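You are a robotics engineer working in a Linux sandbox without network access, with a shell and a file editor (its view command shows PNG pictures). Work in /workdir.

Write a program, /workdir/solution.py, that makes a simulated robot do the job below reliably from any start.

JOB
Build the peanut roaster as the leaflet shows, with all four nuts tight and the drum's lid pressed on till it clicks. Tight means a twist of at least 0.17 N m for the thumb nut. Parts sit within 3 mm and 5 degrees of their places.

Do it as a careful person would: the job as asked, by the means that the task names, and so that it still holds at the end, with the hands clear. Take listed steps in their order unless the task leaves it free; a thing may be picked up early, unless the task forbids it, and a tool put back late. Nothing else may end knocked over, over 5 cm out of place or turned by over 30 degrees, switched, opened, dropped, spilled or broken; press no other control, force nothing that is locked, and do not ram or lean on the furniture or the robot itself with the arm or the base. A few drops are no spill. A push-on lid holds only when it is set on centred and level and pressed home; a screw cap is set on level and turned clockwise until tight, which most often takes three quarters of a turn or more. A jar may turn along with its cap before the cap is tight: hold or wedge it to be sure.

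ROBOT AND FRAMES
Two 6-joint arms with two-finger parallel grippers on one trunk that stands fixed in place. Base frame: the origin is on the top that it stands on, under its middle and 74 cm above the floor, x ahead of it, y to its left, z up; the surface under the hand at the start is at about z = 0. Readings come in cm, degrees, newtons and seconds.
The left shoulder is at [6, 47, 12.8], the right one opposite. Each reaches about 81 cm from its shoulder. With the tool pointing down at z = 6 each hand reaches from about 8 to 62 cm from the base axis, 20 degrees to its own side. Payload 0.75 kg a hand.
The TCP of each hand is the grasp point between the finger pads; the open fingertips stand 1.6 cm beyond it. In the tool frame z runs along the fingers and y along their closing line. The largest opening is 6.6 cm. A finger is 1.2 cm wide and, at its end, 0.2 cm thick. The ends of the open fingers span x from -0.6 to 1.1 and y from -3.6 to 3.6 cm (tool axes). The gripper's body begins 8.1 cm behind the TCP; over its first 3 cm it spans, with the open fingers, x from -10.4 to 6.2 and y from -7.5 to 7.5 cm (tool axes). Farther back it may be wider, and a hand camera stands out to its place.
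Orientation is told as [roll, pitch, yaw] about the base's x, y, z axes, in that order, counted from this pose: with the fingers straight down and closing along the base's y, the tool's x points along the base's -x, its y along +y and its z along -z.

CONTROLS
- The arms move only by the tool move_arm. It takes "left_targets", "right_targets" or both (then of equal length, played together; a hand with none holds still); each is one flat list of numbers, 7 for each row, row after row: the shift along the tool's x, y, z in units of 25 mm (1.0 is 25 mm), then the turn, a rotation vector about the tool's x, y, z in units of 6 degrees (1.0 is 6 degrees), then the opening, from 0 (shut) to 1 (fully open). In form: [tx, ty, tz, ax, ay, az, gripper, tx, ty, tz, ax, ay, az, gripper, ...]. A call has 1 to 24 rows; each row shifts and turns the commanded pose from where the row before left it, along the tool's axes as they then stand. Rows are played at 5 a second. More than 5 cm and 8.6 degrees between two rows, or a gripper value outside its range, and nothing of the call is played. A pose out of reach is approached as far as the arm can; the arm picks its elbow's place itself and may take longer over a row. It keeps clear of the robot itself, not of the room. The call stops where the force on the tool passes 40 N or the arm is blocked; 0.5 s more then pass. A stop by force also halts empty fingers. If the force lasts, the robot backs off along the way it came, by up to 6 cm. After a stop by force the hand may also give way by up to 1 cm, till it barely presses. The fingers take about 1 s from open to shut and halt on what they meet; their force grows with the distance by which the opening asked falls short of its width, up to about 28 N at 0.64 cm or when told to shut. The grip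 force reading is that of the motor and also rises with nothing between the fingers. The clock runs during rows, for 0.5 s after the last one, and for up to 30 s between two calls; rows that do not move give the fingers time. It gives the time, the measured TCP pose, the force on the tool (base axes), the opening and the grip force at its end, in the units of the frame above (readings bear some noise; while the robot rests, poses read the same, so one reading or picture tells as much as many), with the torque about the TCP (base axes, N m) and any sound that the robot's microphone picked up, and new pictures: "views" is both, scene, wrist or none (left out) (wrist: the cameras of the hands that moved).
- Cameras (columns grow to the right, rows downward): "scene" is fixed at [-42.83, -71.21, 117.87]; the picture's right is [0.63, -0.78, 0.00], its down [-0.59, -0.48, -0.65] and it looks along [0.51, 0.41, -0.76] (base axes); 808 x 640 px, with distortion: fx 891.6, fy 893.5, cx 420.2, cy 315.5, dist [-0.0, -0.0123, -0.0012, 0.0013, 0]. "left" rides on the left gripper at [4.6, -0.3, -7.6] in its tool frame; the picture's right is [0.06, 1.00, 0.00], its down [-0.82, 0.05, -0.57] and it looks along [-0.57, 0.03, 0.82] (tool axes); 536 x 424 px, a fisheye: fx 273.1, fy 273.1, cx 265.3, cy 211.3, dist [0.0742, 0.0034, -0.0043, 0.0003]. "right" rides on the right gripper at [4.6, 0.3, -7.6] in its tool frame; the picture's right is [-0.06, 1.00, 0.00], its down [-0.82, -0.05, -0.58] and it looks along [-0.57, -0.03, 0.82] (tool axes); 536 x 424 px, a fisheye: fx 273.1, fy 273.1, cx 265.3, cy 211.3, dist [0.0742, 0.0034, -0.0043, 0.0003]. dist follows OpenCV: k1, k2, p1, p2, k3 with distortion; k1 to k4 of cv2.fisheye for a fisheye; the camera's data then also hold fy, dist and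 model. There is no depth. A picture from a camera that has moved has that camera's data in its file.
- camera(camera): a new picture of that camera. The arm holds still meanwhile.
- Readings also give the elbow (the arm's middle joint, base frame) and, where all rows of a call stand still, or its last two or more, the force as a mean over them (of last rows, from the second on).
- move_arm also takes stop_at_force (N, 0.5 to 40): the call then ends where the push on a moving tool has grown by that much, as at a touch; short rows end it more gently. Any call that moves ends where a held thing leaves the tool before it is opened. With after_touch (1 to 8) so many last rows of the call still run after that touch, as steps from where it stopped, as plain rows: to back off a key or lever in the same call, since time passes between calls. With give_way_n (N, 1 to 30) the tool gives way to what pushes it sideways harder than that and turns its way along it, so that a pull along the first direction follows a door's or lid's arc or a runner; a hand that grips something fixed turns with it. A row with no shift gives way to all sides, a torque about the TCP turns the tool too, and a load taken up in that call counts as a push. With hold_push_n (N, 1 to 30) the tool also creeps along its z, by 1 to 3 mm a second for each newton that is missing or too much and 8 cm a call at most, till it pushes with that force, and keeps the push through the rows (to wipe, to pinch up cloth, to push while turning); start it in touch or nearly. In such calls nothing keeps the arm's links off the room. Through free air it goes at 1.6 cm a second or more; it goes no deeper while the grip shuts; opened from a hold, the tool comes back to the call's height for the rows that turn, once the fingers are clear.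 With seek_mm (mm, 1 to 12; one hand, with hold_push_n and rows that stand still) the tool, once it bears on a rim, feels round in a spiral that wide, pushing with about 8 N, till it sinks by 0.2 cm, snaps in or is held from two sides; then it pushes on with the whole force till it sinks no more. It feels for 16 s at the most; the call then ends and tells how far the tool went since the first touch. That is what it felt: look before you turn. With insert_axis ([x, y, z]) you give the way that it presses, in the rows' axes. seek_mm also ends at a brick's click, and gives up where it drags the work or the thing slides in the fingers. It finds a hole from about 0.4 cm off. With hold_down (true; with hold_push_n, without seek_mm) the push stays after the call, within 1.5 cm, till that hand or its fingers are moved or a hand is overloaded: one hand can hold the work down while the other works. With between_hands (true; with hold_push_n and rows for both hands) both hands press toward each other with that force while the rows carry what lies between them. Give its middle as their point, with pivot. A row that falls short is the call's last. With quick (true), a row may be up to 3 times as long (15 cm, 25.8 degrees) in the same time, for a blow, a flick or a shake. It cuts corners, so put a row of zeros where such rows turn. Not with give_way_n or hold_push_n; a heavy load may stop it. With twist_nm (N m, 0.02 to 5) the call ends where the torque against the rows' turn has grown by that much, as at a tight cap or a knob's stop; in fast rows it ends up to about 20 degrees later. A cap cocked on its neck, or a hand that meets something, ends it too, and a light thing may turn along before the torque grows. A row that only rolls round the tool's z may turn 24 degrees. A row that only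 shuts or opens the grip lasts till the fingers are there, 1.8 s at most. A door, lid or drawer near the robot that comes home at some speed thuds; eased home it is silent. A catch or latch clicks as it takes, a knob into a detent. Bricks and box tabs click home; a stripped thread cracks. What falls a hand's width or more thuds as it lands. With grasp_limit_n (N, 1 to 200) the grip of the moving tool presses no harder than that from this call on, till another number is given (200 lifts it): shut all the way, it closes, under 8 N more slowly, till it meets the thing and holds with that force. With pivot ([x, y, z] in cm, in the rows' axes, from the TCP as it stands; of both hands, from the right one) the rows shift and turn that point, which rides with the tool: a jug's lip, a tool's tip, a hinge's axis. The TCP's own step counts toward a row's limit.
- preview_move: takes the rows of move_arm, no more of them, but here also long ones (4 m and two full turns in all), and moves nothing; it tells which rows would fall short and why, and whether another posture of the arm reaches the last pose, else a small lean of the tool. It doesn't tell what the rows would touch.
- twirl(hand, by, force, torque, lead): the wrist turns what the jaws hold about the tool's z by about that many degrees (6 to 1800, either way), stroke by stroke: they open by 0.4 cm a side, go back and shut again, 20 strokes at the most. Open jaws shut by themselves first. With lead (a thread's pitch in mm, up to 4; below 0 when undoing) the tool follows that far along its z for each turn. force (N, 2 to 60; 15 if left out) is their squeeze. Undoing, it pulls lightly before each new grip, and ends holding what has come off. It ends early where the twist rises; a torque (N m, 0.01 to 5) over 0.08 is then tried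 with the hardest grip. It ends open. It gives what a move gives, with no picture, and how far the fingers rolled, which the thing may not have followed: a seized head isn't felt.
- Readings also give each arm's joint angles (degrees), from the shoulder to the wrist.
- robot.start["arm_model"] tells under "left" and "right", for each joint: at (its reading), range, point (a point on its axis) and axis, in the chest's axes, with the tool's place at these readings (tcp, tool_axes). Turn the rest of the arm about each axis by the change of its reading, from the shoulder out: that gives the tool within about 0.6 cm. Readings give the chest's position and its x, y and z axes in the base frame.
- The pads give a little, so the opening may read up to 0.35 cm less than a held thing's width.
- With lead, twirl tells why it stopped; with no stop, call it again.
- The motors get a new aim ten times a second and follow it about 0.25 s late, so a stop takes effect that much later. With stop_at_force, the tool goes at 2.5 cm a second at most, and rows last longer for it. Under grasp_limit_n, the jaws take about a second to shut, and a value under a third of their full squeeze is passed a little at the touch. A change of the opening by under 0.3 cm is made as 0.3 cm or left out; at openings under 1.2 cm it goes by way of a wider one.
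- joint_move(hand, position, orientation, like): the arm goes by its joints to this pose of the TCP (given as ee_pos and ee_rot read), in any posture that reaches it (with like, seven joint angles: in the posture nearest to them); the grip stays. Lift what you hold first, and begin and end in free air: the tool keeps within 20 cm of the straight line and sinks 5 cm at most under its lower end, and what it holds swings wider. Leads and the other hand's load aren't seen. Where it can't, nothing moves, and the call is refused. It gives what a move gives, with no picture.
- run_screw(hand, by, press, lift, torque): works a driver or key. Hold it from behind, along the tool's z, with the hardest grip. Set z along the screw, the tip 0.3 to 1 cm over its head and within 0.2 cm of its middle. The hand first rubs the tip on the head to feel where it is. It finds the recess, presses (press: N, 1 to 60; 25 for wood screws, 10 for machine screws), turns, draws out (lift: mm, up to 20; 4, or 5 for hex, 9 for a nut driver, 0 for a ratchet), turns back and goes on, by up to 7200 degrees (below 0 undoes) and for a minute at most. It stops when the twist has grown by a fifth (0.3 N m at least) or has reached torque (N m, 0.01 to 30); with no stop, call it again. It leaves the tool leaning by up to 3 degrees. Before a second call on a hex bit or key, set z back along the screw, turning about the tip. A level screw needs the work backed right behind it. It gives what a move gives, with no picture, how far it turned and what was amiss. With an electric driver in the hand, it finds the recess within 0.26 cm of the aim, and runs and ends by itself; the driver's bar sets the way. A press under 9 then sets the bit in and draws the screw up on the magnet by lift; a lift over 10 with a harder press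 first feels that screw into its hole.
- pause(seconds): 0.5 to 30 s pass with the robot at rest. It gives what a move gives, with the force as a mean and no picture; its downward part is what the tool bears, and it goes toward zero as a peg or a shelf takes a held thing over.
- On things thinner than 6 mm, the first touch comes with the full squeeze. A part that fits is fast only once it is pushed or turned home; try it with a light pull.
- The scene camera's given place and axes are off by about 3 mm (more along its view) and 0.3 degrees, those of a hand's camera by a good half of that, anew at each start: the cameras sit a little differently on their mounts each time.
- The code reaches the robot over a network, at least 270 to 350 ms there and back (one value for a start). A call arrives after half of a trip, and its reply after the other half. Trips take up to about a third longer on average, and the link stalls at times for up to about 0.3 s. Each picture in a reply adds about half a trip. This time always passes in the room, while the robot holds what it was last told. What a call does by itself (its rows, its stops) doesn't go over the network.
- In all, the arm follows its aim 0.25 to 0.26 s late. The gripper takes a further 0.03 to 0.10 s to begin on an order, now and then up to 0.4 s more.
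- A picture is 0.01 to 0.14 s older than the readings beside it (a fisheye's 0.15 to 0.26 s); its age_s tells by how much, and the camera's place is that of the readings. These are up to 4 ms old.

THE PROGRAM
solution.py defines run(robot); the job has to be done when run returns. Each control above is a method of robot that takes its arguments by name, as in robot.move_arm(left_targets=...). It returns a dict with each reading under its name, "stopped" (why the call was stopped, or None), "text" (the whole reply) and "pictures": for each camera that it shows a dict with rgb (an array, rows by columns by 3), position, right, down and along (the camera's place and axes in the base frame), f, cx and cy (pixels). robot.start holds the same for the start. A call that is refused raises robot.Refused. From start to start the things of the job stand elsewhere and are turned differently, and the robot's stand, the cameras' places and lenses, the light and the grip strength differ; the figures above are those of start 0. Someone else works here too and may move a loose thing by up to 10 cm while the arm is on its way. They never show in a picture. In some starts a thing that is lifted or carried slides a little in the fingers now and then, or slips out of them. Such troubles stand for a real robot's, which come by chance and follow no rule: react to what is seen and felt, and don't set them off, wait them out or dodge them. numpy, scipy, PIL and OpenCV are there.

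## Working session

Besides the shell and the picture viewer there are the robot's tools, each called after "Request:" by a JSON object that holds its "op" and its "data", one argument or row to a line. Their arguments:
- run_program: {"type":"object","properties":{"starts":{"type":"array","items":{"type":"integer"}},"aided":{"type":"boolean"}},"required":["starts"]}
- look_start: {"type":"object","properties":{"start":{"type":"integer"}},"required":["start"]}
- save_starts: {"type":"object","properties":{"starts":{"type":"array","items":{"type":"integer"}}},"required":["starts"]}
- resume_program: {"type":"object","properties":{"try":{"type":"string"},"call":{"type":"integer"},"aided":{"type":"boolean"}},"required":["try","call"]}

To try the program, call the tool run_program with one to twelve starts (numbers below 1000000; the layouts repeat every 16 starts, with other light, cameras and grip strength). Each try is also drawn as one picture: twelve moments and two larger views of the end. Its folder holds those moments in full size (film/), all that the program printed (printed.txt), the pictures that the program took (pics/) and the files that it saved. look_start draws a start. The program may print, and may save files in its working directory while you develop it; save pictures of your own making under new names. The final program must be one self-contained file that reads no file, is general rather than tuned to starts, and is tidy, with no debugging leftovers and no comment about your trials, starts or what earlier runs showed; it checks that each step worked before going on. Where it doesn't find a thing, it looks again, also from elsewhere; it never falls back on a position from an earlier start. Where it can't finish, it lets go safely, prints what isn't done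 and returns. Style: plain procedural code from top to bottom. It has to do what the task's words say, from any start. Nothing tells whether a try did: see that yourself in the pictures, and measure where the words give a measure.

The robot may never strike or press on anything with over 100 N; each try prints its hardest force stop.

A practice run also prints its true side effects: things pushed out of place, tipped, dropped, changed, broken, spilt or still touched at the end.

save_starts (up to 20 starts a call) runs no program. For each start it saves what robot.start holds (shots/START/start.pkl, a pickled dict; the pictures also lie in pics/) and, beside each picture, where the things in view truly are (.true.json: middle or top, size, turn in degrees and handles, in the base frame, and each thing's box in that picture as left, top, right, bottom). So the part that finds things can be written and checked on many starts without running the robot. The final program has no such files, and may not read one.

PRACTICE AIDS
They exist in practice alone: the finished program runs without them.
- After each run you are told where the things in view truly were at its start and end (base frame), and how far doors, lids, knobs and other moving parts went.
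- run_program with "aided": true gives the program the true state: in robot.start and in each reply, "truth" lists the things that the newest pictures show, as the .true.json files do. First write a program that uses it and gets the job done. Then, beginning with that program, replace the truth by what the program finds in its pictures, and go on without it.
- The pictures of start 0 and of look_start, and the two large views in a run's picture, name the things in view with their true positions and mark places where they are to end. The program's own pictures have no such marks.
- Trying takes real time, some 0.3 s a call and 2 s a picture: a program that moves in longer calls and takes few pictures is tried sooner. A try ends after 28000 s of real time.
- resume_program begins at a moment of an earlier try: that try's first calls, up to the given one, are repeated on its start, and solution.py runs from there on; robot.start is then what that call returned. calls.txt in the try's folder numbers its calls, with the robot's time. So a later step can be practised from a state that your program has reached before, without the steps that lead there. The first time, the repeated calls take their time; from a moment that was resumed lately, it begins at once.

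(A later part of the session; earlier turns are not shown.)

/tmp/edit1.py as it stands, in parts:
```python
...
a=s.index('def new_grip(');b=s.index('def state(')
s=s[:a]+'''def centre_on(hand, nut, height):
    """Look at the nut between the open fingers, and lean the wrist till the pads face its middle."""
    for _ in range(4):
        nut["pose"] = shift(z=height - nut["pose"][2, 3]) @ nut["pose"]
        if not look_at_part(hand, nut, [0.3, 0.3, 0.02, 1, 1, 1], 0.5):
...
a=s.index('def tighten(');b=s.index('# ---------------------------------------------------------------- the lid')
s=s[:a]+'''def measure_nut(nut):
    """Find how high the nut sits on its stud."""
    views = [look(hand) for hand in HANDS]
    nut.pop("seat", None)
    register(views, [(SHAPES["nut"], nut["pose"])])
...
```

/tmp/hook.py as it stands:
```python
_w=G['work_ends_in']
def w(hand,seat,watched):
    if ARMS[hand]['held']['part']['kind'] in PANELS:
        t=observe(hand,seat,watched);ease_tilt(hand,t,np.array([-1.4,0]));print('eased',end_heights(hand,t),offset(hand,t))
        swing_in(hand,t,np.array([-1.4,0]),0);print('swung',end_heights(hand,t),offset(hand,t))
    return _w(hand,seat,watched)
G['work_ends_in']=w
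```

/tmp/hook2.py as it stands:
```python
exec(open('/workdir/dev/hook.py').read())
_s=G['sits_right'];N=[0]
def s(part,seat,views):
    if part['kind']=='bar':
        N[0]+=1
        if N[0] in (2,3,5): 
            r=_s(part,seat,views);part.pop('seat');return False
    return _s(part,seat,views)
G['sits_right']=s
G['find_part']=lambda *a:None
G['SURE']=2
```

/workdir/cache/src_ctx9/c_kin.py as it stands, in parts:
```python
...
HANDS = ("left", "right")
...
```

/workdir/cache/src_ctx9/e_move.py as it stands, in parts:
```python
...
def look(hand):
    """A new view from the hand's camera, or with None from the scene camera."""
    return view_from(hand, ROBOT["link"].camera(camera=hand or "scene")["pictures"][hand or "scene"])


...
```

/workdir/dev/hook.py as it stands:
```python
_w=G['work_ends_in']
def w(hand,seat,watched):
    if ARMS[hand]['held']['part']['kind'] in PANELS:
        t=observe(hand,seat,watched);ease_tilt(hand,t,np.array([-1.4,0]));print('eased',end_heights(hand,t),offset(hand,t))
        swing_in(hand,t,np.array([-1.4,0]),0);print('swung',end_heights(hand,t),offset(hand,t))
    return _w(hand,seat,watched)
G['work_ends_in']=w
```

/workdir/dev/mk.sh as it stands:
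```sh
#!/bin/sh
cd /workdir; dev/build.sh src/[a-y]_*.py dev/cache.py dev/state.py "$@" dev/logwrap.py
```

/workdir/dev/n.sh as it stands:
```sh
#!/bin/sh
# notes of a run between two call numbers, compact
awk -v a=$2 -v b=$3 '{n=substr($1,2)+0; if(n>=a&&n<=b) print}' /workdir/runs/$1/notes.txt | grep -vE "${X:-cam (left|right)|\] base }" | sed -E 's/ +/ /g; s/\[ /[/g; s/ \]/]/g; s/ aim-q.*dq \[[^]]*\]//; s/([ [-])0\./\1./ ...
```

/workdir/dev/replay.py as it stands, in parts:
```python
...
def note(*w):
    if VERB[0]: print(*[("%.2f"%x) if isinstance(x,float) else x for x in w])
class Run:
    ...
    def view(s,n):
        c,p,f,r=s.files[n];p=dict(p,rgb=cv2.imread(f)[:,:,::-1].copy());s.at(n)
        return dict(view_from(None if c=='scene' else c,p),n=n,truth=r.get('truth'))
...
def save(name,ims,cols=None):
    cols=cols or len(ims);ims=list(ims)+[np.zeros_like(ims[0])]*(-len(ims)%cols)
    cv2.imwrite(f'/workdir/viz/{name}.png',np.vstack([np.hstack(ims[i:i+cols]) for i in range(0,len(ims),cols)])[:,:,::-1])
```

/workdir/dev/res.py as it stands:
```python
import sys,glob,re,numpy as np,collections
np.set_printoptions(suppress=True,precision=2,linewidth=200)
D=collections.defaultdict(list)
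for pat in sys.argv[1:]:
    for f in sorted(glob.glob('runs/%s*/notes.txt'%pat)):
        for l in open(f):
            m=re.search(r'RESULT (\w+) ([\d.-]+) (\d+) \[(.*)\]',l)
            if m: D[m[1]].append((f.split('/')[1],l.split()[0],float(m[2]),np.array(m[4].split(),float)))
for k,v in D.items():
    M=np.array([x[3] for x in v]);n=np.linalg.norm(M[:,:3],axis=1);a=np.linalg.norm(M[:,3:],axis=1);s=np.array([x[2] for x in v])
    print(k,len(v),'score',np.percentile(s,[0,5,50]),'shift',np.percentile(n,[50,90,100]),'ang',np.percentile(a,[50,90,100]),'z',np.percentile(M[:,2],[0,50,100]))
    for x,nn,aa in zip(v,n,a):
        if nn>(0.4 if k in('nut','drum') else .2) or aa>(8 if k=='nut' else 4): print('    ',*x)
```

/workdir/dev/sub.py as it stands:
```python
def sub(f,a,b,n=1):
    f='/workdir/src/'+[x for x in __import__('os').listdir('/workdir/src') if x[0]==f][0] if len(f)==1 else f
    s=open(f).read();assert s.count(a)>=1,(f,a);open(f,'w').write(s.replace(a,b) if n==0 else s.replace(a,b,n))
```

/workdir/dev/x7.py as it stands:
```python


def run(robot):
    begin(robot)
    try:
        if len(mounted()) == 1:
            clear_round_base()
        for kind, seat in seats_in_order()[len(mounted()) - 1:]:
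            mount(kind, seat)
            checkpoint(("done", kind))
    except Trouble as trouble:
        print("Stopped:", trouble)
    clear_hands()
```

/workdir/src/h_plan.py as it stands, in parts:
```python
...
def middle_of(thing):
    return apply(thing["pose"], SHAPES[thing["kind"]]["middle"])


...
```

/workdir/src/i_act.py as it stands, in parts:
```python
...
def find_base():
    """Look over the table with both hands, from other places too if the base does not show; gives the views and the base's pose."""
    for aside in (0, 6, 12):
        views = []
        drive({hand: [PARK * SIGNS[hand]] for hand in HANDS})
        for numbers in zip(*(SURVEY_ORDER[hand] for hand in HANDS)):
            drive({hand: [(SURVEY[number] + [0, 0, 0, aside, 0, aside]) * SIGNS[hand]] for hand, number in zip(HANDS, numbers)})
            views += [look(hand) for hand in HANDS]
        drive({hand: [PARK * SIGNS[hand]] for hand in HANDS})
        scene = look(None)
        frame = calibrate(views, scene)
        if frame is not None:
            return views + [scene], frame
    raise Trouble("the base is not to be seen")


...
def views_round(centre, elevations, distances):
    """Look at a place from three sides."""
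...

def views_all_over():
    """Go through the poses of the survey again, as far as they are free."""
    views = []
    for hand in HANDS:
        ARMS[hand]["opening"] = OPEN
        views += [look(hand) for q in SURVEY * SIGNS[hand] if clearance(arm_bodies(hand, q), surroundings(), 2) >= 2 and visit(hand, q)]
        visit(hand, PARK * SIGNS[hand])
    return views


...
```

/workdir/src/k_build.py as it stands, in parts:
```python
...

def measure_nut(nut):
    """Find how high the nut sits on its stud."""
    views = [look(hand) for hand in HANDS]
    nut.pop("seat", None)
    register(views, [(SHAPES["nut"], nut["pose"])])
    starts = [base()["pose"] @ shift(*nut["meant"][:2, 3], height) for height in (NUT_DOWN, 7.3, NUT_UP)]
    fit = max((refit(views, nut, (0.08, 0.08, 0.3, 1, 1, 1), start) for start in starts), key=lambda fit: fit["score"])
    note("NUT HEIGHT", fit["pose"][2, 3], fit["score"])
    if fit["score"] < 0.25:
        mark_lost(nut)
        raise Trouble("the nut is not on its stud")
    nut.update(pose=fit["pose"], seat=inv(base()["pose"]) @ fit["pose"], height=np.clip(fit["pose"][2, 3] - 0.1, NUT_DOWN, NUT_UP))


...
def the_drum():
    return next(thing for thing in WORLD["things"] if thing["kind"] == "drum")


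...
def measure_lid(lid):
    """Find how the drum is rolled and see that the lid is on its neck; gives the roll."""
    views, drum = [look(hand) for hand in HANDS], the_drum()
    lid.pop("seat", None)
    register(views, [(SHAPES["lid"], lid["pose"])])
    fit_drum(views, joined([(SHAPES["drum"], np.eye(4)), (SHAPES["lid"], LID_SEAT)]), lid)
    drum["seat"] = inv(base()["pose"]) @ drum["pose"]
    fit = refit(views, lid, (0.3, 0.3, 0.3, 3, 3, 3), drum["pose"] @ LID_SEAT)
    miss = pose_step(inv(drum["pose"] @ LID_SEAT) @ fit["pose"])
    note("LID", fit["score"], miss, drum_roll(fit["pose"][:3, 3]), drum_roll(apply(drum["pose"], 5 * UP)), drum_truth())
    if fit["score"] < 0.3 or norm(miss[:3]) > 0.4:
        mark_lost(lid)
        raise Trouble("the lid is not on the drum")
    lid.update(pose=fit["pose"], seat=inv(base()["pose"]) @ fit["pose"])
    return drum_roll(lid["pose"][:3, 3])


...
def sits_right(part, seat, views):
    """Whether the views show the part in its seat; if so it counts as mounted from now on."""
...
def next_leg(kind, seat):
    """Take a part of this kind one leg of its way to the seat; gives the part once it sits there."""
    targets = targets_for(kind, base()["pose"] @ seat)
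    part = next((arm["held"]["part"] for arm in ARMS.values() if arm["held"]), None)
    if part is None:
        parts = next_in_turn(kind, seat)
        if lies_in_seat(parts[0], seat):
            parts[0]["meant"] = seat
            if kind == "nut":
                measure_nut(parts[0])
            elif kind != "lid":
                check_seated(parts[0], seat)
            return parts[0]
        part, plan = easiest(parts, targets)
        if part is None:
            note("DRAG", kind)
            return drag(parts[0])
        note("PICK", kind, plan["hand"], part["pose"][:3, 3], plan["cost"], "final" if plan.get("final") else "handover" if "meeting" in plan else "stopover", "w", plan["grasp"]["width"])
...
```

```bash
cd /workdir && cat > /tmp/e.py <<'E'
exec(open('dev/sub.py').read())
sub('i','''def views_all_over():''','''def both_views():
    return [look(hand) for hand in HANDS]


def close_views(part):
    return views_round(middle_of(part), (30, 45, 60), (22, 27)) or both_views()


def views_all_over():''')
sub('i','''            views += [look(hand) for hand in HANDS]
''','''            views += both_views()
''')
sub('k','''def measure_nut(nut):
    """Find how high the nut sits on its stud."""
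    views = [look(hand) for hand in HANDS]
''','''def measure_nut(nut, views):
    """Find how high the nut sits on its stud."""
''')
sub('k','''        measure_nut(nut)
''','''        measure_nut(nut, both_views())
''')
sub('k','views, drum = [look(hand) for hand in HANDS], the_drum()','views, drum = both_views(), the_drum()')
sub('k','''    views = [look(hand) for hand in HANDS]
    if not sits_right(part, seat, views) and not sits_right(part, seat, views_round(middle_of(part), (30, 45, 60), (22, 27)) or views):''','''    if not sits_right(part, seat, both_views()) and not sits_right(part, seat, close_views(part)):''')
sub('k','''            parts[0]["meant"] = seat
            if kind == "nut":
                measure_nut(parts[0])''','''            parts[0]["meant"], views = seat, close_views(parts[0])
            if kind == "nut":
                measure_nut(parts[0], views)''')
E
python /tmp/e.py; grep -n "for hand in HANDS\]" src/*.py | grep look; cat > dev/final.py <<'E'
"""Builds the final file from src: final.py <out>"""
import glob,re,sys,ast
text=''.join(open(f).read() for f in sorted(glob.glob('/workdir/src/[a-z]_*.py')))
tree=ast.parse(text);lines=text.split('\n');drop=set()
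for node in ast.walk(tree):
    if isinstance(node,ast.Expr) and isinstance(node.value,ast.Call) and getattr(node.value.func,'id','') in ('note','state','dump','checkpoint'):
        drop|=set(range(node.lineno-1,node.end_lineno))
    if isinstance(node,ast.FunctionDef) and node.name in ('state','drum_truth'):
        drop|=set(range(node.lineno-1,node.end_lineno+2))
text='\n'.join(l for i,l in enumerate(lines) if i not in drop)
tree=ast.parse(text)
open(sys.argv[1],'w').write(text)
import builtins
top={n.name for n in tree.body if isinstance(n,(ast.FunctionDef,ast.ClassDef))}
for n in tree.body:
    if isinstance(n,ast.Assign): top|={x.id for t in n.targets for x in ast.walk(t) if isinstance(x,ast.Name) and isinstance(x.ctx,ast.Store)}
    if isinstance(n,(ast.Import,ast.ImportFrom)): top|={(a.asname or a.name) for a in n.names}
loads=[x.id for x in ast.walk(tree) if isinstance(x,ast.Name) and isinstance(x.ctx,ast.Load)]
print('unused globals',sorted(t for t in top if t not in loads and t!='run'))
for f in tree.body:
    if isinstance(f,ast.FunctionDef):
        st={x.id for x in ast.walk(f) if isinstance(x,ast.Name) and isinstance(x.ctx,ast.Store)}|{x.arg for x in ast.walk(f) if isinstance(x,ast.arg)}|{x.name for x in ast.walk(f) if isinstance(x,(ast.FunctionDef,ast.ExceptHandler)) and x.name and x is not f}
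        ld={x.id for x in ast.walk(f) if isinstance(x,ast.Name) and isinstance(x.ctx,ast.Load)}
        if st-ld-{'_'}: print('unused in',f.name,st-ld-{'_'})
        if ld-st-top-set(dir(builtins)): print('UNDEFINED in',f.name,ld-st-top-set(dir(builtins)))
        if st&top: print('shadows in',f.name,st&top)
print(len(text.split('\n')),'lines; longest',max(map(len,text.split('\n'))),'over 140:',sum(len(l)>140 for l in text.split('\n')),[w for w in ('truth','pickle','open(','note(') if w in text])
E
python dev/final.py /tmp/final.py; head -30 /tmp/final.py
```

```text
src/i_act.py:370:    return [look(hand) for hand in HANDS]
unused globals []
shadows in rounded_slab {'rise'}
shadows in make_shape {'rise', 'offset'}
shadows in edge_lines {'run'}
shadows in connect {'mount'}
shadows in call {'line'}
shadows in solve_errors {'base'}
shadows in calibrate {'base'}
unused in colour_fit {'row'}
shadows in grasp_room {'rise'}
shadows in feel_in {'rise'}
unused in clear_round_base {'trouble'}
2822 lines; longest 165 over 140: 30 []
import cv2
import numpy as np
from scipy.optimize import least_squares
from scipy.spatial import ConvexHull
from scipy.spatial.transform import Rotation

# ---------------------------------------------------------------- poses
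# Lengths are in cm, angles in degrees, poses are 4 x 4 matrices.

UP = np.array([0.0, 0.0, 1.0])
inv = np.linalg.inv
norm = np.linalg.norm


def pose(place=(0, 0, 0), turn=None):
    result = np.eye(4)
    result[:3, 3] = place
    if turn is not None:
        result[:3, :3] = turn
    return result


def shift(x=0.0, y=0.0, z=0.0):
    return pose((x, y, z))


def spin(x=0.0, y=0.0, z=0.0):
    """The turn by a rotation vector."""
    return pose(turn=cv2.Rodrigues(np.radians([x, y, z]))[0])
```

```bash
cd /workdir && dev/mk.sh dev/x7.py; timeout 560 python dev/mock.py 7 /tmp/hook2.py 2>&1 | grep -vE "eased|swung"| tail -3; grep -c RESULT /tmp/mock/notes.txt
```

```text
2972 solution.py
216d963d22 bas0.00 lea0.83 rac0.64 cra0.75 lon0.73 lon0.68 sho0.78 sho0.72 dru0.72 pan0.93 bri0.86 bri0.92 lid0.86 bea0.83 bea0.80 nut0.95 nut0.91 nut0.95 nut0.84 bar1.01 bar0.97 bar0.94 bar0.95
real 101 cpu 123
21
```

Request:
{"op": "run_program", "data": {
  "starts": [16,17,19,20,22,26,28,29,30],
  "aided": true
}}

```text
start 16: the program ran to its end; ended at 1957 s after 1112 calls; force stops 0; side effects: none; picture: runs/025_start16/film.png
truly, at the start (base frame, cm): roaster base middle [31.5, -2.0, 4.1], turned -90.0 degrees; ash pan middle [32.7, 45.4, 1.7], turned 82.0 degrees; grate bar middle [35.3, -18.5, 1.0], turned -14.0 degrees; grate bar middle [26.4, -44.2, 2.0], turned 29.0 degrees; grate bar middle [23.8, -18.3, 1.0], turned -152.0 degrees; grate bar middle [20.4, -35.0, 1.0], turned -90.0 degrees; long side panel middle [42.0, -22.5, 3.6], turned 0.0 degrees; short end panel middle [43.0, -30.1, 3.6], turned 0.0 degrees; red bridge middle [28.5, -55.0, 3.0], turned 62.0 degrees; brass bearing middle [30.6, 13.9, 2.4], turned -4.0 degrees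; long side panel middle [42.0, -26.3, 3.6], turned 0.0 degrees; short end panel middle [43.0, -33.9, 3.6], turned 0.0 degrees; red bridge middle [43.2, -40.5, 4.0], turned 106.0 degrees; brass bearing middle [35.2, 17.0, 2.4], turned -90.0 degrees; roasting drum middle [46.5, 26.9, 7.6], turned -90.0 degrees; thumb nut middle [25.9, 16.9, 1.8], turned 33.0 degrees
truly, at the end (base frame, cm): roaster base middle [31.5, -2.0, 4.1], turned -90.0 degrees; ash pan middle [31.6, -2.1, 2.0], turned -90.0 degrees; grate bar middle [31.7, -6.8, 3.0], turned -180.0 degrees; grate bar middle [31.6, 2.8, 3.0], turned -180.0 degrees; grate bar middle [31.7, -3.7, 3.0], turned -179.0 degrees; grate bar middle [31.7, -0.4, 3.0], turned 0.0 degrees; long side panel middle [37.3, -2.0, 3.6], turned 90.0 degrees; short end panel middle [31.6, 6.8, 3.6], turned -180.0 degrees; red bridge middle [31.6, -10.8, 9.2], turned 90.0 degrees; brass bearing middle [31.7, -10.8, 11.4], turned -90.0 degrees; long side panel middle [25.1, -2.0, 3.6], turned 94.0 degrees; short end panel middle [31.6, -10.8, 3.6], turned 0.0 degrees; red bridge middle [31.6, 6.9, 9.2], turned -90.0 degrees; brass bearing middle [31.5, 6.9, 11.4], turned -90.0 degrees; roasting drum middle [31.6, -4.8, 11.1], turned -90.0 degrees; thumb nut middle [25.7, -10.8, 7.7], turned -81.0 degrees
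6307301136 bas0.00 lea0.81 rac0.66 cra0.71 lon0.82 lon0.80 sho0.81 sho0.81 dru0.71 pan0.91 bri0.97 bri0.94 lid0.83 bea0.83 bea0.84 nut0.90 nut0.88 nut0.90 nut0.86 bar0.82 bar0.97 bar0.94 bar0.87
real 7134 cpu 440

start 17: the program ran to its end; ended at 2864 s after 1617 calls; force stops 1, the hardest at 40 N; side effects: none; picture: runs/025_start17/film.png
truly, at the start (base frame, cm): roaster base middle [30.6, 3.0, 4.1], turned -89.0 degrees; ash pan middle [36.0, 47.9, 1.9], turned -93.0 degrees; grate bar middle [23.7, -39.4, 2.0], turned -20.0 degrees; grate bar middle [27.4, -14.4, 1.7], turned 61.0 degrees; grate bar middle [15.3, -14.7, 1.0], turned -50.0 degrees; grate bar middle [19.9, -30.8, 1.2], turned -41.0 degrees; long side panel middle [42.0, -17.4, 3.6], turned 0.0 degrees; short end panel middle [43.0, -25.0, 3.6], turned 0.0 degrees; red bridge middle [33.8, -48.8, 3.0], turned 66.0 degrees; brass bearing middle [15.8, 25.4, 1.4], turned 145.0 degrees; long side panel middle [42.0, -21.2, 3.6], turned 0.0 degrees; short end panel middle [43.0, -28.8, 3.6], turned 0.0 degrees; red bridge middle [46.0, -34.3, 4.0], turned -96.0 degrees; brass bearing middle [35.2, 22.0, 2.4], turned -90.0 degrees; roasting drum middle [46.5, 31.9, 7.6], turned -90.0 degrees; thumb nut middle [19.4, 45.2, 0.8], turned -114.0 degrees
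truly, at the end (base frame, cm): roaster base middle [32.5, 2.3, 4.1], turned -86.0 degrees; ash pan middle [32.4, 2.4, 2.0], turned -86.0 degrees; grate bar middle [32.4, 4.0, 3.0], turned -176.0 degrees; grate bar middle [32.7, -2.4, 3.0], turned 4.0 degrees; grate bar middle [32.5, 0.8, 3.0], turned -176.0 degrees; grate bar middle [32.1, 7.2, 3.0], turned -176.0 degrees; long side panel middle [38.2, 2.7, 3.6], turned 94.0 degrees; short end panel middle [31.9, 11.2, 3.6], turned 4.0 degrees; red bridge middle [33.2, -6.4, 9.2], turned 94.0 degrees; brass bearing middle [31.9, 11.2, 11.4], turned -86.0 degrees; long side panel middle [26.7, 2.0, 3.6], turned 94.0 degrees; short end panel middle [33.1, -6.4, 3.6], turned 4.0 degrees; red bridge middle [31.9, 11.2, 9.2], turned 94.0 degrees; brass bearing middle [33.2, -6.5, 11.4], turned -86.0 degrees; roasting drum middle [32.8, -0.9, 11.1], turned -86.0 degrees; thumb nut middle [26.1, 10.7, 7.7], turned -168.0 degrees
77422f94d6 bas0.00 lea0.78 rac0.69 cra0.68 lon0.83 lon0.69 sho0.77 sho0.79 dru0.66 pan0.88 bri0.95 bri0.98 lid0.78 bea0.78 bea0.71 nut0.84 nut0.87 nut0.83 nut0.82 bar1.03 bar0.97 bar1.01 bar0.96
real 9890 cpu 553

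start 19: the program ran to its end; ended at 2696 s after 1393 calls; force stops 0; side effects: none; picture: runs/025_start19/film.png
truly, at the start (base frame, cm): roaster base middle [30.0, -2.1, 4.1], turned -89.0 degrees; ash pan middle [28.9, 45.8, 1.7], turned 118.0 degrees; grate bar middle [26.3, -19.4, 0.4], turned -178.0 degrees; grate bar middle [16.7, -4.8, 1.0], turned -130.0 degrees; grate bar middle [27.2, -40.2, 2.0], turned 125.0 degrees; grate bar middle [26.1, -16.0, 1.0], turned 1.0 degrees; long side panel middle [42.0, -22.5, 3.6], turned 0.0 degrees; short end panel middle [43.0, -30.1, 3.6], turned 0.0 degrees; red bridge middle [37.8, -59.7, 3.0], turned 23.0 degrees; brass bearing middle [19.6, 32.5, 1.9], turned -89.0 degrees; long side panel middle [42.0, -26.3, 3.6], turned 0.0 degrees; short end panel middle [43.0, -33.9, 3.6], turned 0.0 degrees; red bridge middle [46.3, -42.2, 4.0], turned 121.0 degrees; brass bearing middle [35.2, 17.0, 2.4], turned -90.0 degrees; roasting drum middle [46.5, 26.9, 7.6], turned -90.0 degrees; thumb nut middle [26.0, 11.0, 1.0], turned 121.0 degrees
truly, at the end (base frame, cm): roaster base middle [30.0, -2.1, 4.1], turned -89.0 degrees; ash pan middle [30.0, -2.2, 2.0], turned -90.0 degrees; grate bar middle [29.9, 2.7, 3.0], turned -180.0 degrees; grate bar middle [30.1, -3.7, 3.0], turned -179.0 degrees; grate bar middle [30.1, -0.5, 3.0], turned -179.0 degrees; grate bar middle [30.0, -7.0, 3.0], turned 0.0 degrees; long side panel middle [35.8, -2.0, 3.6], turned 91.0 degrees; short end panel middle [29.9, 6.7, 3.6], turned -179.0 degrees; red bridge middle [30.2, -10.8, 9.2], turned 91.0 degrees; brass bearing middle [30.2, -10.8, 11.4], turned -89.0 degrees; long side panel middle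 [24.2, -2.2, 3.6], turned 91.0 degrees; short end panel middle [30.2, -10.9, 3.6], turned 1.0 degrees; red bridge middle [30.0, 6.7, 9.2], turned -89.0 degrees; brass bearing middle [30.0, 6.8, 11.4], turned -89.0 degrees; roasting drum middle [30.1, -5.0, 11.1], turned -89.0 degrees; thumb nut middle [24.1, 6.6, 7.7], turned 161.0 degrees
87dcb655b7 bas0.00 lea0.80 rac0.63 cra0.74 lon0.80 lon0.64 sho0.69 sho0.75 dru0.66 pan0.92 bri0.89 bri0.92 lid0.76 bea0.78 bea0.74 nut0.87 nut0.84 nut0.85 nut0.81 bar0.83 bar0.83 bar0.87 bar0.88
real 8859 cpu 714

start 20: the simulator could not run this start; take another

start 22: the program ran to its end; ended at 1952 s after 1118 calls; force stops 0; side effects: none; picture: runs/025_start22/film.png
truly, at the start (base frame, cm): roaster base middle [31.5, 3.0, 4.1], turned -90.0 degrees; ash pan middle [35.2, 38.8, 2.0], turned -90.0 degrees; grate bar middle [26.8, -13.1, 1.3], turned 141.0 degrees; grate bar middle [45.2, -47.3, 1.0], turned -42.0 degrees; grate bar middle [30.3, -37.5, 2.0], turned 83.0 degrees; grate bar middle [26.7, -29.7, 2.0], turned 0.0 degrees; long side panel middle [42.0, -17.4, 3.6], turned 0.0 degrees; short end panel middle [43.0, -25.1, 3.6], turned 0.0 degrees; red bridge middle [42.5, -34.3, 4.0], turned -90.0 degrees; brass bearing middle [43.8, 11.8, 1.4], turned -20.0 degrees; long side panel middle [42.0, -21.2, 3.6], turned 0.0 degrees; short end panel middle [43.0, -28.9, 3.6], turned 0.0 degrees; red bridge middle [42.5, -39.9, 4.0], turned -90.0 degrees; brass bearing middle [35.2, 22.0, 2.4], turned -90.0 degrees; roasting drum middle [56.7, 36.6, 5.6], turned 18.0 degrees; thumb nut middle [16.5, 31.5, 0.8], turned 176.0 degrees
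truly, at the end (base frame, cm): roaster base middle [31.6, 3.3, 4.1], turned -91.0 degrees; ash pan middle [31.6, 3.3, 2.0], turned -91.0 degrees; grate bar middle [31.5, -1.5, 3.0], turned -1.0 degrees; grate bar middle [31.8, 8.1, 3.0], turned 179.0 degrees; grate bar middle [31.6, 4.9, 3.0], turned 179.0 degrees; grate bar middle [31.6, 1.7, 3.0], turned 179.0 degrees; long side panel middle [37.4, 3.2, 3.6], turned 89.0 degrees; red bridge middle [31.8, 12.2, 9.2], turned 89.0 degrees; brass bearing middle [31.5, -5.4, 11.4], turned 89.0 degrees; long side panel middle [25.8, 3.5, 3.6], turned 89.0 degrees; short end panel middle [31.5, -5.5, 3.6], turned -1.0 degrees; red bridge middle [31.5, -5.4, 9.2], turned -91.0 degrees; brass bearing middle [31.8, 12.2, 11.4], turned -91.0 degrees; roasting drum middle [31.6, 0.5, 11.1], turned -91.0 degrees; thumb nut middle [25.6, -5.4, 7.7], turned 24.0 degrees; thumb nut middle [37.2, -5.6, 7.7], turned 132.0 degrees
8d766be4d6 bas0.00 lea0.84 rac0.71 cra0.74 lon0.76 lon0.66 sho0.68 sho0.73 dru0.67 pan0.86 bri0.95 bri0.96 lid0.78 bea0.77 bea0.73 nut0.82 nut0.80 nut0.85 nut0.76 bar0.86 bar0.90 bar0.95 bar0.97
real 7086 cpu 408

start 26: the program ran to its end; ended at 2100 s after 1166 calls; force stops 0; side effects: none; picture: runs/025_start26/film.png
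truly, at the start (base frame, cm): roaster base middle [31.5, 3.0, 4.1], turned -90.0 degrees; ash pan middle [31.5, 40.6, 2.0], turned -94.0 degrees; grate bar middle [45.5, 4.0, 1.0], turned 127.0 degrees; grate bar middle [19.7, -21.8, 1.7], turned 142.0 degrees; grate bar middle [39.2, -44.6, 1.7], turned -79.0 degrees; grate bar middle [18.5, -6.7, 1.0], turned -138.0 degrees; long side panel middle [42.2, -17.5, 3.6], turned 0.0 degrees; short end panel middle [43.2, -25.1, 3.6], turned 0.0 degrees; red bridge middle [58.7, -32.8, 3.0], turned 128.0 degrees; brass bearing middle [31.7, 51.5, 1.4], turned 61.0 degrees; long side panel middle [42.2, -21.3, 3.6], turned 0.0 degrees; short end panel middle [43.2, -28.9, 3.6], turned 0.0 degrees; red bridge middle [29.1, -42.6, 4.0], turned -174.0 degrees; brass bearing middle [35.2, 22.0, 2.4], turned -90.0 degrees; roasting drum middle [57.7, 35.6, 5.6], turned 16.0 degrees; thumb nut middle [24.2, 28.7, 1.8], turned -5.0 degrees
truly, at the end (base frame, cm): roaster base middle [31.5, 3.1, 4.1], turned -90.0 degrees; ash pan middle [31.5, 3.0, 2.0], turned 90.0 degrees; grate bar middle [31.7, 1.4, 3.0], turned -179.0 degrees; grate bar middle [31.5, 4.6, 3.0], turned 0.0 degrees; grate bar middle [31.6, 7.8, 3.0], turned 0.0 degrees; grate bar middle [31.7, -1.8, 3.0], turned -180.0 degrees; long side panel middle [37.3, 3.1, 3.6], turned 90.0 degrees; short end panel middle [31.5, 11.9, 3.6], turned 0.0 degrees; red bridge middle [31.6, 11.9, 9.2], turned -90.0 degrees; brass bearing middle [31.6, 11.9, 11.4], turned 90.0 degrees; long side panel middle [25.8, 3.1, 3.6], turned 90.0 degrees; short end panel middle [31.6, -5.7, 3.6], turned 0.0 degrees; red bridge middle [31.6, -5.8, 9.2], turned 91.0 degrees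; brass bearing middle [31.6, -5.8, 11.4], turned 90.0 degrees; roasting drum middle [31.6, 0.1, 11.1], turned -90.0 degrees; thumb nut middle [25.7, -5.7, 7.7], turned -118.0 degrees
83705c248a bas0.00 lea0.73 rac0.72 cra0.76 lon0.83 lon0.71 sho0.75 sho0.83 dru0.77 pan0.95 bri0.97 bri0.96 lid0.81 bea0.88 bea0.79 nut0.96 nut0.94 nut0.82 nut0.76 bar0.98 bar0.96 bar0.99 bar0.96
real 7412 cpu 430

start 28: the program ran to its end; ended at 730 s after 350 calls; force stops 0; side effects: roaster end a is still touched; picture: runs/025_start28/film.png
truly, at the start (base frame, cm): roaster base middle [34.4, -0.5, 4.1], turned -93.0 degrees; ash pan middle [35.2, 38.8, 2.0], turned -90.0 degrees; grate bar middle [17.0, -28.9, 1.5], turned -43.0 degrees; grate bar middle [17.6, -9.9, 1.0], turned -141.0 degrees; grate bar middle [52.2, -35.0, 1.0], turned 112.0 degrees; grate bar middle [27.7, -40.4, 2.0], turned 31.0 degrees; long side panel middle [40.9, -17.2, 3.6], turned -1.0 degrees; short end panel middle [41.9, -24.9, 3.6], turned -1.0 degrees; red bridge middle [41.2, -34.1, 4.0], turned -91.0 degrees; brass bearing middle [24.7, 35.3, 2.4], turned -82.0 degrees; long side panel middle [40.9, -21.0, 3.6], turned -1.0 degrees; short end panel middle [41.8, -28.6, 3.6], turned -1.0 degrees; red bridge middle [47.7, -44.8, 3.0], turned -89.0 degrees; brass bearing middle [35.2, 22.0, 2.4], turned -90.0 degrees; roasting drum middle [46.5, 31.9, 7.6], turned -90.0 degrees; thumb nut middle [22.5, 53.7, 0.8], turned 135.0 degrees
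truly, at the end (base frame, cm): roaster base middle [34.5, -0.5, 4.1], turned -93.0 degrees; ash pan middle [34.5, -0.5, 2.0], turned -93.0 degrees; grate bar middle [34.4, -2.1, 3.0], turned 177.0 degrees; grate bar middle [34.3, -5.3, 3.0], turned 177.0 degrees; grate bar middle [34.7, 1.1, 3.0], turned -3.0 degrees; grate bar middle [34.7, 4.3, 3.0], turned 177.0 degrees; long side panel middle [40.3, -0.7, 3.6], turned 87.0 degrees; short end panel middle [6.3, 6.5, 5.9], turned 118.0 degrees; red bridge middle [41.2, -34.1, 4.0], turned -91.0 degrees; brass bearing middle [24.7, 35.3, 2.4], turned -82.0 degrees; long side panel middle [28.7, -0.1, 3.6], turned 87.0 degrees; short end panel middle [35.0, 8.3, 3.6], turned 177.0 degrees; red bridge middle [47.7, -44.8, 3.0], turned -89.0 degrees; brass bearing middle [35.2, 22.0, 2.4], turned -90.0 degrees; roasting drum middle [46.5, 31.9, 7.6], turned -90.0 degrees; thumb nut middle [22.5, 53.7, 0.8], turned 135.0 degrees
2491a9143e bas0.00 lea0.74 rac0.69 cra0.73 lon0.77 lon0.70 sho0.68 sho0.70 dru0.75 pan0.93 bri0.89 bri0.95 lid0.85 bea0.90 bea0.93 nut0.95 nut0.91 nut0.94 nut0.92 bar0.95 bar0.89 bar0.96 bar0.96
Stopped: no short could be fitted
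While clearing the left hand: no free way for the left arm.
While clearing the left hand: no free way for the left arm.
While clearing the left hand: no free way for the left arm.
real 3604 cpu 441

start 29: the program ran to its end; ended at 2700 s after 1445 calls; force stops 0; side effects: none; picture: runs/025_start29/film.png
truly, at the start (base frame, cm): roaster base middle [33.3, -0.1, 4.1], turned -91.0 degrees; ash pan middle [26.4, 53.6, 1.0], turned -165.0 degrees; grate bar middle [35.8, -34.5, 2.0], turned 151.0 degrees; grate bar middle [16.9, -15.9, 1.0], turned 120.0 degrees; grate bar middle [31.0, -44.4, 1.7], turned 101.0 degrees; grate bar middle [19.8, -4.4, 1.0], turned -109.0 degrees; long side panel middle [42.0, -17.4, 3.6], turned 0.0 degrees; short end panel middle [43.0, -25.0, 3.6], turned 0.0 degrees; red bridge middle [49.1, -47.8, 3.0], turned 78.0 degrees; brass bearing middle [21.7, 37.9, 2.4], turned -20.0 degrees; long side panel middle [42.0, -21.2, 3.6], turned 0.0 degrees; short end panel middle [43.0, -28.8, 3.6], turned 0.0 degrees; red bridge middle [49.0, -35.9, 4.0], turned -95.0 degrees; brass bearing middle [35.2, 22.0, 2.4], turned -90.0 degrees; roasting drum middle [46.5, 31.9, 7.6], turned -90.0 degrees; thumb nut middle [15.4, 31.7, 0.8], turned 62.0 degrees
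truly, at the end (base frame, cm): roaster base middle [33.2, -0.1, 4.1], turned -90.0 degrees; ash pan middle [33.3, -0.1, 2.0], turned 90.0 degrees; grate bar middle [33.4, 1.5, 3.0], turned 0.0 degrees; grate bar middle [33.3, -1.7, 3.0], turned 0.0 degrees; grate bar middle [33.3, 4.7, 3.0], turned 180.0 degrees; grate bar middle [33.4, -4.9, 3.0], turned 180.0 degrees; long side panel middle [39.0, -0.1, 3.6], turned 90.0 degrees; short end panel middle [33.2, -8.9, 3.6], turned 0.0 degrees; red bridge middle [33.2, -8.9, 9.2], turned 90.0 degrees; brass bearing middle [33.2, -9.0, 11.4], turned 90.0 degrees; long side panel middle [27.4, -0.1, 3.6], turned 90.0 degrees; short end panel middle [33.2, 8.7, 3.6], turned -180.0 degrees; red bridge middle [33.2, 8.8, 9.2], turned -90.0 degrees; brass bearing middle [33.1, 8.8, 11.4], turned -90.0 degrees; roasting drum middle [33.2, -3.1, 11.1], turned -90.0 degrees; thumb nut middle [39.0, 8.7, 7.7], turned 83.0 degrees
5968558094 bas0.00 lea0.79 rac0.62 cra0.68 lon0.70 lon0.61 sho0.63 sho0.59 dru0.63 pan0.89 bri0.81 bri0.87 lid0.79 bea0.81 bea0.74 nut0.84 nut0.81 nut0.88 nut0.87 bar0.93 bar0.79 bar0.79 bar0.87
real 9267 cpu 538

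start 30: the program ran to its end; ended at 2346 s after 1337 calls; force stops 0; side effects: none; picture: runs/025_start30/film.png
truly, at the start (base frame, cm): roaster base middle [33.7, 1.5, 4.1], turned -98.0 degrees; ash pan middle [34.1, 37.5, 2.0], turned -93.0 degrees; grate bar middle [45.7, -34.4, 2.0], turned 163.0 degrees; grate bar middle [26.7, -22.1, 2.0], turned 0.0 degrees; grate bar middle [27.0, -37.5, 2.0], turned 9.0 degrees; grate bar middle [21.5, -13.6, 1.0], turned -14.0 degrees; long side panel middle [42.0, -17.5, 3.6], turned 0.0 degrees; short end panel middle [43.0, -25.0, 3.6], turned 0.0 degrees; red bridge middle [42.5, -53.5, 3.0], turned -105.0 degrees; brass bearing middle [49.1, 3.5, 1.4], turned -85.0 degrees; long side panel middle [42.0, -21.3, 3.6], turned 0.0 degrees; short end panel middle [43.0, -28.8, 3.6], turned 0.0 degrees; red bridge middle [56.9, -32.8, 3.0], turned -177.0 degrees; brass bearing middle [33.1, 20.7, 2.4], turned -93.0 degrees; roasting drum middle [44.9, 29.9, 7.6], turned -93.0 degrees; thumb nut middle [20.7, 47.9, 0.8], turned -48.0 degrees
truly, at the end (base frame, cm): roaster base middle [33.6, 1.6, 4.1], turned -98.0 degrees; ash pan middle [33.7, 1.5, 2.0], turned -98.0 degrees; grate bar middle [34.0, 3.2, 3.0], turned -8.0 degrees; grate bar middle [33.6, 0.0, 3.0], turned -8.0 degrees; grate bar middle [34.5, 6.3, 3.0], turned 172.0 degrees; grate bar middle [33.0, -3.2, 3.0], turned -8.0 degrees; long side panel middle [39.4, 0.8, 3.6], turned 82.0 degrees; red bridge middle [32.4, -7.1, 9.2], turned -98.0 degrees; brass bearing middle [35.0, 10.4, 11.4], turned -99.0 degrees; long side panel middle [27.9, 2.3, 3.6], turned 82.0 degrees; short end panel middle [32.5, -7.1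, 3.6], turned -8.0 degrees; red bridge middle [34.9, 10.4, 9.2], turned -98.0 degrees; brass bearing middle [32.4, -7.1, 11.4], turned -99.0 degrees; roasting drum middle [33.2, -1.4, 11.1], turned -99.0 degrees; thumb nut middle [26.7, -6.4, 7.7], turned 60.0 degrees; thumb nut middle [29.1, 11.1, 7.7], turned -104.0 degrees
915b70dfff bas0.00 lea0.82 rac0.66 cra0.70 lon0.80 lon0.68 sho0.74 sho0.79 dru0.70 pan0.92 bri0.91 bri0.95 lid0.81 bea0.79 bea0.76 nut0.86 nut0.91 nut0.87 nut0.84 bar0.91 bar0.91 bar0.83 bar0.97
The drum does not stay upright.
real 8371 cpu 494
```

```bash
cd /workdir; cat dev/tr.sh; for r in runs/025_*; do echo $r; grep -E "TROUBLE|STOPPED|WIDE|DRAG|REFUSED" $r/notes.txt | sed -E 's/^\[([0-9]+) [0-9]+s\] /\1 /' | cut -c1-80 | awk '{n=$1;$1="";if($0==p){c++}else{if(p)printf "  @%s%s x%d;",f,p,c;p=$0;c=1;f=n}}END{if(p)printf "  @%s%s x%d\n",f,p,c}' | sed 's/TROUBLE the //g'; done; python dev/res.py 025
```

```text
#!/bin/sh
# troubles of runs, counted, in order of first appearance
for r in "$@"; do echo "== $r"; grep -E "TROUBLE|STOPPED|REFUSED|CLEAR|WIDE|DRAG" /workdir/runs/$r/notes.txt | sed -E 's/ +/ /g; s/\[ /[/g; s/ \]/]/g; s/WIDE.*/WIDE/; s/TROUBLE //' | awk '{k=$0; sub(/^\[[0-9]+ [0-9]+s\] /,"",k); n=substr($1,2); if(!(k in c)) o[++m]=k; c[k]++; if(c[k]<7) w[k]=w[k]" "n} END{for(i=1;i<=m;i++) print c[o[i]]"x "substr(o[i],1,90)" @"w[o[i]]}'; done
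runs/025_start16
runs/025_start17
  @51 STOPPED move_arm stopped in row 5 (left hand): the held thing left the tool; x1;  @51 pan slipped out x1;  @288 long did not go in x4;  @442 WIDE 0.55 [0.8 1.75 2.15] x1;  @442 long has slid in the fingers x1;  @444 STOPPED move_arm stopped in row 2 (right hand): the force on the tool passed x1;  @445 right arm did not arrive: stopped in row 2 (right hand): the for x1;  @449 long has slid in the fingers x1;  @477 long did not go in x7;  @782 nut was not where it had been seen x4
runs/025_start19
  @223 long did not go in x1;  @671 STOPPED move_arm stopped in row 11 (left hand): the arm was blocked (upper a x1;  @672 left arm did not arrive: stopped in row 11 (left hand): the arm x1;  @679 nut was not where it had been seen x1;  @1029 bearing was not where it had been seen x1;  @1050 TROUBLE no free way for the left arm x6;  @1101 STOPPED move_arm stopped in row 11 (left hand): the held thing left the too x1;  @1101 bearing slipped out x1;  @1271 STOPPED move_arm stopped in row 5 (left hand): the held thing left the tool x1;  @1271 drum slipped out x1;  @1286 STOPPED move_arm stopped in row 5 (left hand): the held thing left the tool x1;  @1286 drum slipped out x1;  @1312 drum did not go in x1;  @1333 lid was not where it had been seen x1;  @1364 lid did not go in x1
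runs/025_start20
runs/025_start22
  @712 nut was not where it had been seen x1
runs/025_start26
  @68 pan did not go in x1;  @279 short has slid in the fingers x1;  @413 STOPPED move_arm stopped in row 5 (left hand): the held thing left the tool; x1;  @413 nut slipped out x1
runs/025_start28
  @239 short did not go in x1;  @246 TROUBLE out of the right arm's reach x6;  @331 short was not where it had been seen x1;  @349 TROUBLE no free way for the left arm x29
runs/025_start29
  @249 TROUBLE out of the right arm's reach x7;  @295 short has slid in the fingers x1;  @342 short did not go in x4;  @454 short has slid in the fingers x1;  @556 STOPPED move_arm stopped in row 5 (right hand): the held thing left the tool x1;  @556 bridge slipped out x1;  @1320 bearing did not go in x2
runs/025_start30
  @557 nut has slid in the fingers x1;  @564 TROUBLE no free way for the right arm x4;  @584 nut was not where it had been seen x1;  @1124 bearing did not go in x1;  @1245 lid did not go in x3
pan 8 score [0.6  0.61 0.65] shift [0.1  0.11 0.12] ang [0.13 0.53 0.58] z [-0.04 -0.02  0.  ]
bar 32 score [0.45 0.45 0.55] shift [0.1  0.16 0.19] ang [0.97 2.55 2.8 ] z [-0.07  0.02  0.15]
long 18 score [0.3  0.3  0.59] shift [0.17 0.21 0.3 ] ang [1.   2.01 2.43] z [-0.09  0.04  0.22]
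     025_start16 [251 0.3 [-0.01  0.11  0.2   0.91 -0.35 -0.05]
     025_start22 [258 0.57 [ 0.11  0.18  0.22  2.06 -0.03 -0.14]
     025_start22 [265 0.45 [-0.02 -0.2  -0.01 -2.43 -0.01 -0.12]
short 15 score [0.48 0.52 0.63] shift [0.14 0.18 0.23] ang [0.71 2.23 2.47] z [-0.06  0.06  0.1 ]
     025_start22 [339 0.61 [ 0.08  0.21 -0.06  2.46 -0.18 -0.06]
bridge 14 score [0.49 0.5  0.57] shift [0.11 0.13 0.18] ang [0.36 0.86 1.22] z [-0.04  0.01  0.06]
nut 28 score [0.44 0.49 0.57] shift [0.07 0.12 0.17] ang [1.48 2.4  2.67] z [-0.09  0.01  0.16]
bearing 14 score [0.4  0.47 0.56] shift [0.08 0.11 0.13] ang [0.93 1.83 2.09] z [-0.04  0.01  0.05]
drum 7 score [0.49 0.49 0.56] shift [0.09 0.18 0.19] ang [0.54 0.7  0.85] z [-0.06  0.01  0.07]grep: runs/025_start20/notes.txt: No such file or directory
```

```bash
cd /workdir && X='cam (left|right)' W=160 dev/n.sh 025_start16 195 256; cat > /tmp/a.py <<'E'
exec(open('dev/replay.py').read())
R=Run('025_start16')
ns=[n for n in R.files if 235<n<253];print([(n,R.files[n][0]) for n in ns])
save('a',[R.view(n)['lens']['rgb'] for n in ns[-4:]],2)
E
python /tmp/a.py; sed -n 1,110p src/b_models.py | grep -nE -A12 '"base"|POST' | head -50
```

```text
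[195 361s] base .61 [.01 -.01 .05]
[195 361s] RESULT long .64 919 [.14 .05 -.09 .85 -.2 .13]
[196 364s] CHECKPOINT ('done', 'long')
[196 364s] PICK long right [41.43 -26.44 1.04] .57 final w .30
[198 368s] look long merit 1.14 .76 moved [-.17 .05 -.02 -.88 -.3 -.13]
[201 372s] look long merit .94 .65 moved [.08 .03 .02 -.25 .46 .06]
[201 372s] reach long [.07 -.01 -.12 -.32 -.38 .12] [.8, -.2, 1.5]
[202 374s] shut long .22 32.00
[207 391s] q [65.56 26.54 68.98 4.28 82.16 -23.44]
[209 391s] base .64 [.01 .01 -.16]
[209 391s] held long .64 1734 grip change [-.02 .02 -.09 -.11 -.46 .14] [.63]
[209 391s] off [.1 -.12 8.49 -.07 -.49 -.45]
[210 397s] near [-.1 .33 5.79 -.26 .16 -.15] [.05 -.32 .67 .73 -.82 .11]
[211 399s] slide None 4.75 -> [-.15 .4 5.26 -.05 .46 -.11] F [.6, -1.4, 8.9] ([6.2, 11.3], 0, 90.0)
[212 400s] slide [. .25 .] 4.81 -> [-.15 .31 5.27 -.65 .76 .26] F [-2.2, -3.4, 7.3] ([6.2, 11.3], 0, 90.0)
[213 402s] slide [. -.25 .] 4.81 -> [-.05 -.14 4.82 -1.89 .71 -.41] F [-3.1, -3.9, 2.5] ([5.5, 11.2], 3, 90.0)
[215 402s] base .63 [-.01 .01 .03]
[215 402s] held long .61 1643 grip change [-.08 -.01 -.02 -.76 -3.08 .07] []
[215 402s] off [.21 -.09 4.83 -1.14 -2.38 -.43]
[215 402s] ENDS [5.18 4.48]
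[216 406s] slide [-.17 .13 .89] 4.53 -> [.02 .07 4.69 -.77 -1.63 .53] F [.9, 5.6, -1.8] ([5.4, 11.0], 2, 90.0)
[217 408s] slide [-.17 -.13 -.89] 4.53 -> [-.08 .06 4.78 -1.14 -1.18 -.1] F [.8, 6.4, -.3] ([5.4, 11.1], 3, 90.0)
[218 410s] slide [-.17 .13 .89] 4.53 -> [-.09 .11 4.76 -.87 -1.13 .79] F [1.0, 6.3, .7] ([5.4, 11.1], 3, 91.0)
[220 410s] base .64 [-.01 -. .01]
[220 410s] held long .64 1721 grip change [-.02 -.01 .02 .79 -1.39 .42] []
[220 410s] off [.01 .05 4.76 -1.67 -2.54 .41]
[220 410s] ENDS [5.13 4.39]
[221 413s] slide [-.17 .13 .89] 4.34 -> [-. .06 4.76 -1.55 -2.42 .69] F [1.7, 7.4, 1.0] ([5.4, 11.1], 3, 91.0)
[222 415s] slide [-.17 -.13 -.89] 4.34 -> [. .06 4.76 -1.95 -2.28 -.3] F [1.2, 10.0, 1.9] ([5.4, 11.1], 3, 91.0)
[223 418s] slide [-.17 .13 .89] 4.34 -> [-.05 .14 4.82 -1.74 -1.92 1.16] F [1.9, 10.8, 3.5] ([5.4, 11.3], 4, 91.0)
[225 418s] base .63 [.02 -. -.]
[225 418s] held long .64 1753 grip change [.03 -.01 . .33 -1.23 .54] []
[225 418s] off [.01 .11 4.84 -2.08 -3.17 .66]
[225 418s] ENDS [5.29 4.38]
[226 421s] slide [-.17 .13 .89] 4.30 -> [-.08 .67 4.75 -1.75 -2.2 3.1] F [-1.4, 9.3, 3.0] ([5.3, 11.2], 3, 95.0)
[227 423s] slide [-.17 -.13 -.89] 4.30 -> [-.07 .42 4.26 -3.21 -1.94 1.64] F [-2.7, 7.0, 4.3] ([4.8, 10.7], 3, 94.0)
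[228 425s] slide [-.17 .13 .89] 4.30 -> [-.09 .41 4.23 -3.67 -1.78 1.26] F [-4.2, 3.2, -2.8] ([4.8, 10.6], 4, 94.0)
[230 425s] base .63 [.02 . .03]
[230 425s] held long .42 1709 grip change [-.07 .01 .03 .48 -1.96 -.56] []
[230 425s] off [.12 .42 4.18 -4.04 -3.74 1.92]
[230 425s] ENDS [4.71 3.64]
[231 429s] slide [-.17 .13 .89] 3.52 -> [.1 .38 4.1 -4.69 -3.28 1.76] F [-3.3, 8.6, 2.9] ([4.8, 10.5], 3, 94.0)
[232 431s] slide [-.17 -.13 -.89] 3.52 -> [.08 .29 4.06 -5.92 -2.84 .86] F [-3.0, 11.1, 4.2] ([4.8, 10.4], 3, 94.0)
[233 432s] slide [-.17 .13 .89] 3.52 -> [.07 .27 4.05 -6.13 -2.65 .87] F [-3.1, 13.1, 1.7] ([4.8, 10.4], 3, 94.0)
[235 432s] base .63 [.01 . .]
[235 432s] held long .37 1724 grip change [-.06 .02 .02 .07 -.99 -.01] []
[235 432s] off [.2 .29 4.03 -6.19 -3.64 .9]
[235 432s] ENDS [4.55 3.51]
[237 439s] home [.12 .52 2.64 .32 -.09 1.85] [-.9, .3, 1.7] ([3.7, 8.8], 1, 94.0)
[238 440s] home [.11 .56 1.2 .35 . 2.] [-2.1, -1.3, 2.4] ([2.2, 7.4], 1, 94.0)
[239 442s] home [.1 .54 -.04 .28 -.12 1.96] [-1.4, -1.2, 4.7] ([1.0, 6.1], 1, 94.0)
[243 445s] base .65 [. .03 .12]
[243 445s] RESULT long .30 971 [-.01 . .09 -.64 -.2 -.31]
[251 463s] base .64 [-.02 -.02 -.04]
[251 463s] RESULT long .30 2025 [-.01 .11 .2 .91 -.35 -.05]
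[252 466s] CHECKPOINT ('done', 'long')
[252 466s] PICK short right [42.44 -30.23 1.04] 3.35 final w .30
[254 470s] look short merit 1.07 .72 moved [.04 .15 -.04 -.43 -.26 -.06]
[(242, 'left'), (243, 'right'), (245, 'right'), (248, 'right'), (251, 'right')]
7:POST_X, POST_Y = 8.8, 5.8
8-RACK_SLOTS = (("long", 6, 12.1), ("long", 6, 8.3), ("short", 7, 4.5), ("short", 7, 0.7))
9-
10-
11-def base_shape():
12:    x, y = POST_X, POST_Y
13-    post = [box(x - 0.88, x + 0.88, y + 0.2, y + 0.88, 1, 6.2), box(x + 0.2, x + 0.88, y - 0.88, y + 0.88, 1, 6.2),
14-            box(x - 0.88, x - 0.2, y - 0.88, y - 0.2, 1, 6.2), box(x - 0.4, x + 0.88, y - 0.4, y + 0.88, 1, 6.2),
15-            lathe([(0.3, 6.2), (0.3, 8.0), (0.2, 8.2)], centre=(x, y), sides=24)]
16-    ribs = mirrored([box(-4.47, 4.47, 4.52, 4.82, 1, 1.3)], [1]) + mirrored([box(7.37, 7.67, -2.47, 2.47, 1, 1.3)], [0])
17-    return make_shape([rounded_slab(10.5, 7.5, 1.0, 0.35)] + mirrored(post, [0, 1]) + ribs)
18-
19-
20-def pan_shape():
21-    cuts = [-7.25] + [x + side * 0.48 for x in (-4.8, -1.6, 1.6, 4.8) for side in (-1, 1)] + [7.25]
22-    wall = [box(-7.25, 7.25, 4.11, 4.4, 0.38, 1.38)]
23-    wall += [box(a, b, 4.11, 4.4, 1.38, 2) for a, b in zip(cuts[::2], cuts[1::2])]
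24-    end = box(6.96, 7.25, -4.11, 4.11, 0.38, 2)
--
40:    rims = [(circle(0.355, z, 2, (x, 0), 16), UP * way) for x in (-POST_Y, POST_Y) for z, way in ((0, -1), (0.75, 1))]
41-    solids = [box(-6.8, 6.8, -1, 1, 0, 0.75), box(-2.07, 2.07, -0.68, 0.68, 0.75, 3.77)] + mirrored([prong], [0])
42-    return make_shape(solids, rims, 0.2)
43-
44-
45-def bearing_shape():
46-    def prong(width, lo, hi):
47-        return extrude([(0.555, 0), (width, 0), (width, 2.8), (0.905, 2.8), (0.555, 1.97)], lo, hi, 1)
48-
49-    prongs = mirrored([prong(1.1, -0.78, 0.78)] + mirrored([prong(1.6, 0.78, 1.1)], [1]), [0])
50-    return make_shape([box(-0.555, 0.555, -1.1, 1.1, 0, 0.78)] + prongs, spacing=0.12)
51-
52-
--
85:SHAPES = {"base": base_shape(), "pan": pan_shape(), "bar": bar_shape(), "long": panel_shape(8.35, 7),
86-          "short": panel_shape(5.35, 4), "bridge": bridge_shape(), "bearing": bearing_shape(),
87-          "nut": nut_shape(), "lid": lid_shape(), "drum": drum_shape(),
88-          "cradle": cradle_board_shape(), "rack": rack_board_shape(),
89-          "leaflet": make_shape([extrude([(0, 0.1), (14.2, 26.2), (14.4, 26.1), (0.2, 0)], -21, 21, 1)], spacing=1)}
90-
91-
92-# ---------------------------------------------------------------- the gripper and the room
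93-
94-FINGER = [np.array([[x, y, 1.5 - back] for back in (0, 5.6) for x in (0.89 + 0.186 * back, -0.11 - 0.369 * back)
95-                    for y in (0.104 * back - 0.02, 0.14 + 0.464 * back)]),
96-          extrude([(-2.2, -4.1), (1.9, -4.1), (2.6, -6), (-2.45, -5.9), (-2.3, -8.1), (2.3, -8.1)], 0.4, 2.9, 1),
97-          lathe([(0.85, 0.4), (0.85, 2.6)], 1, (2.25, -5.5), 8)]
```

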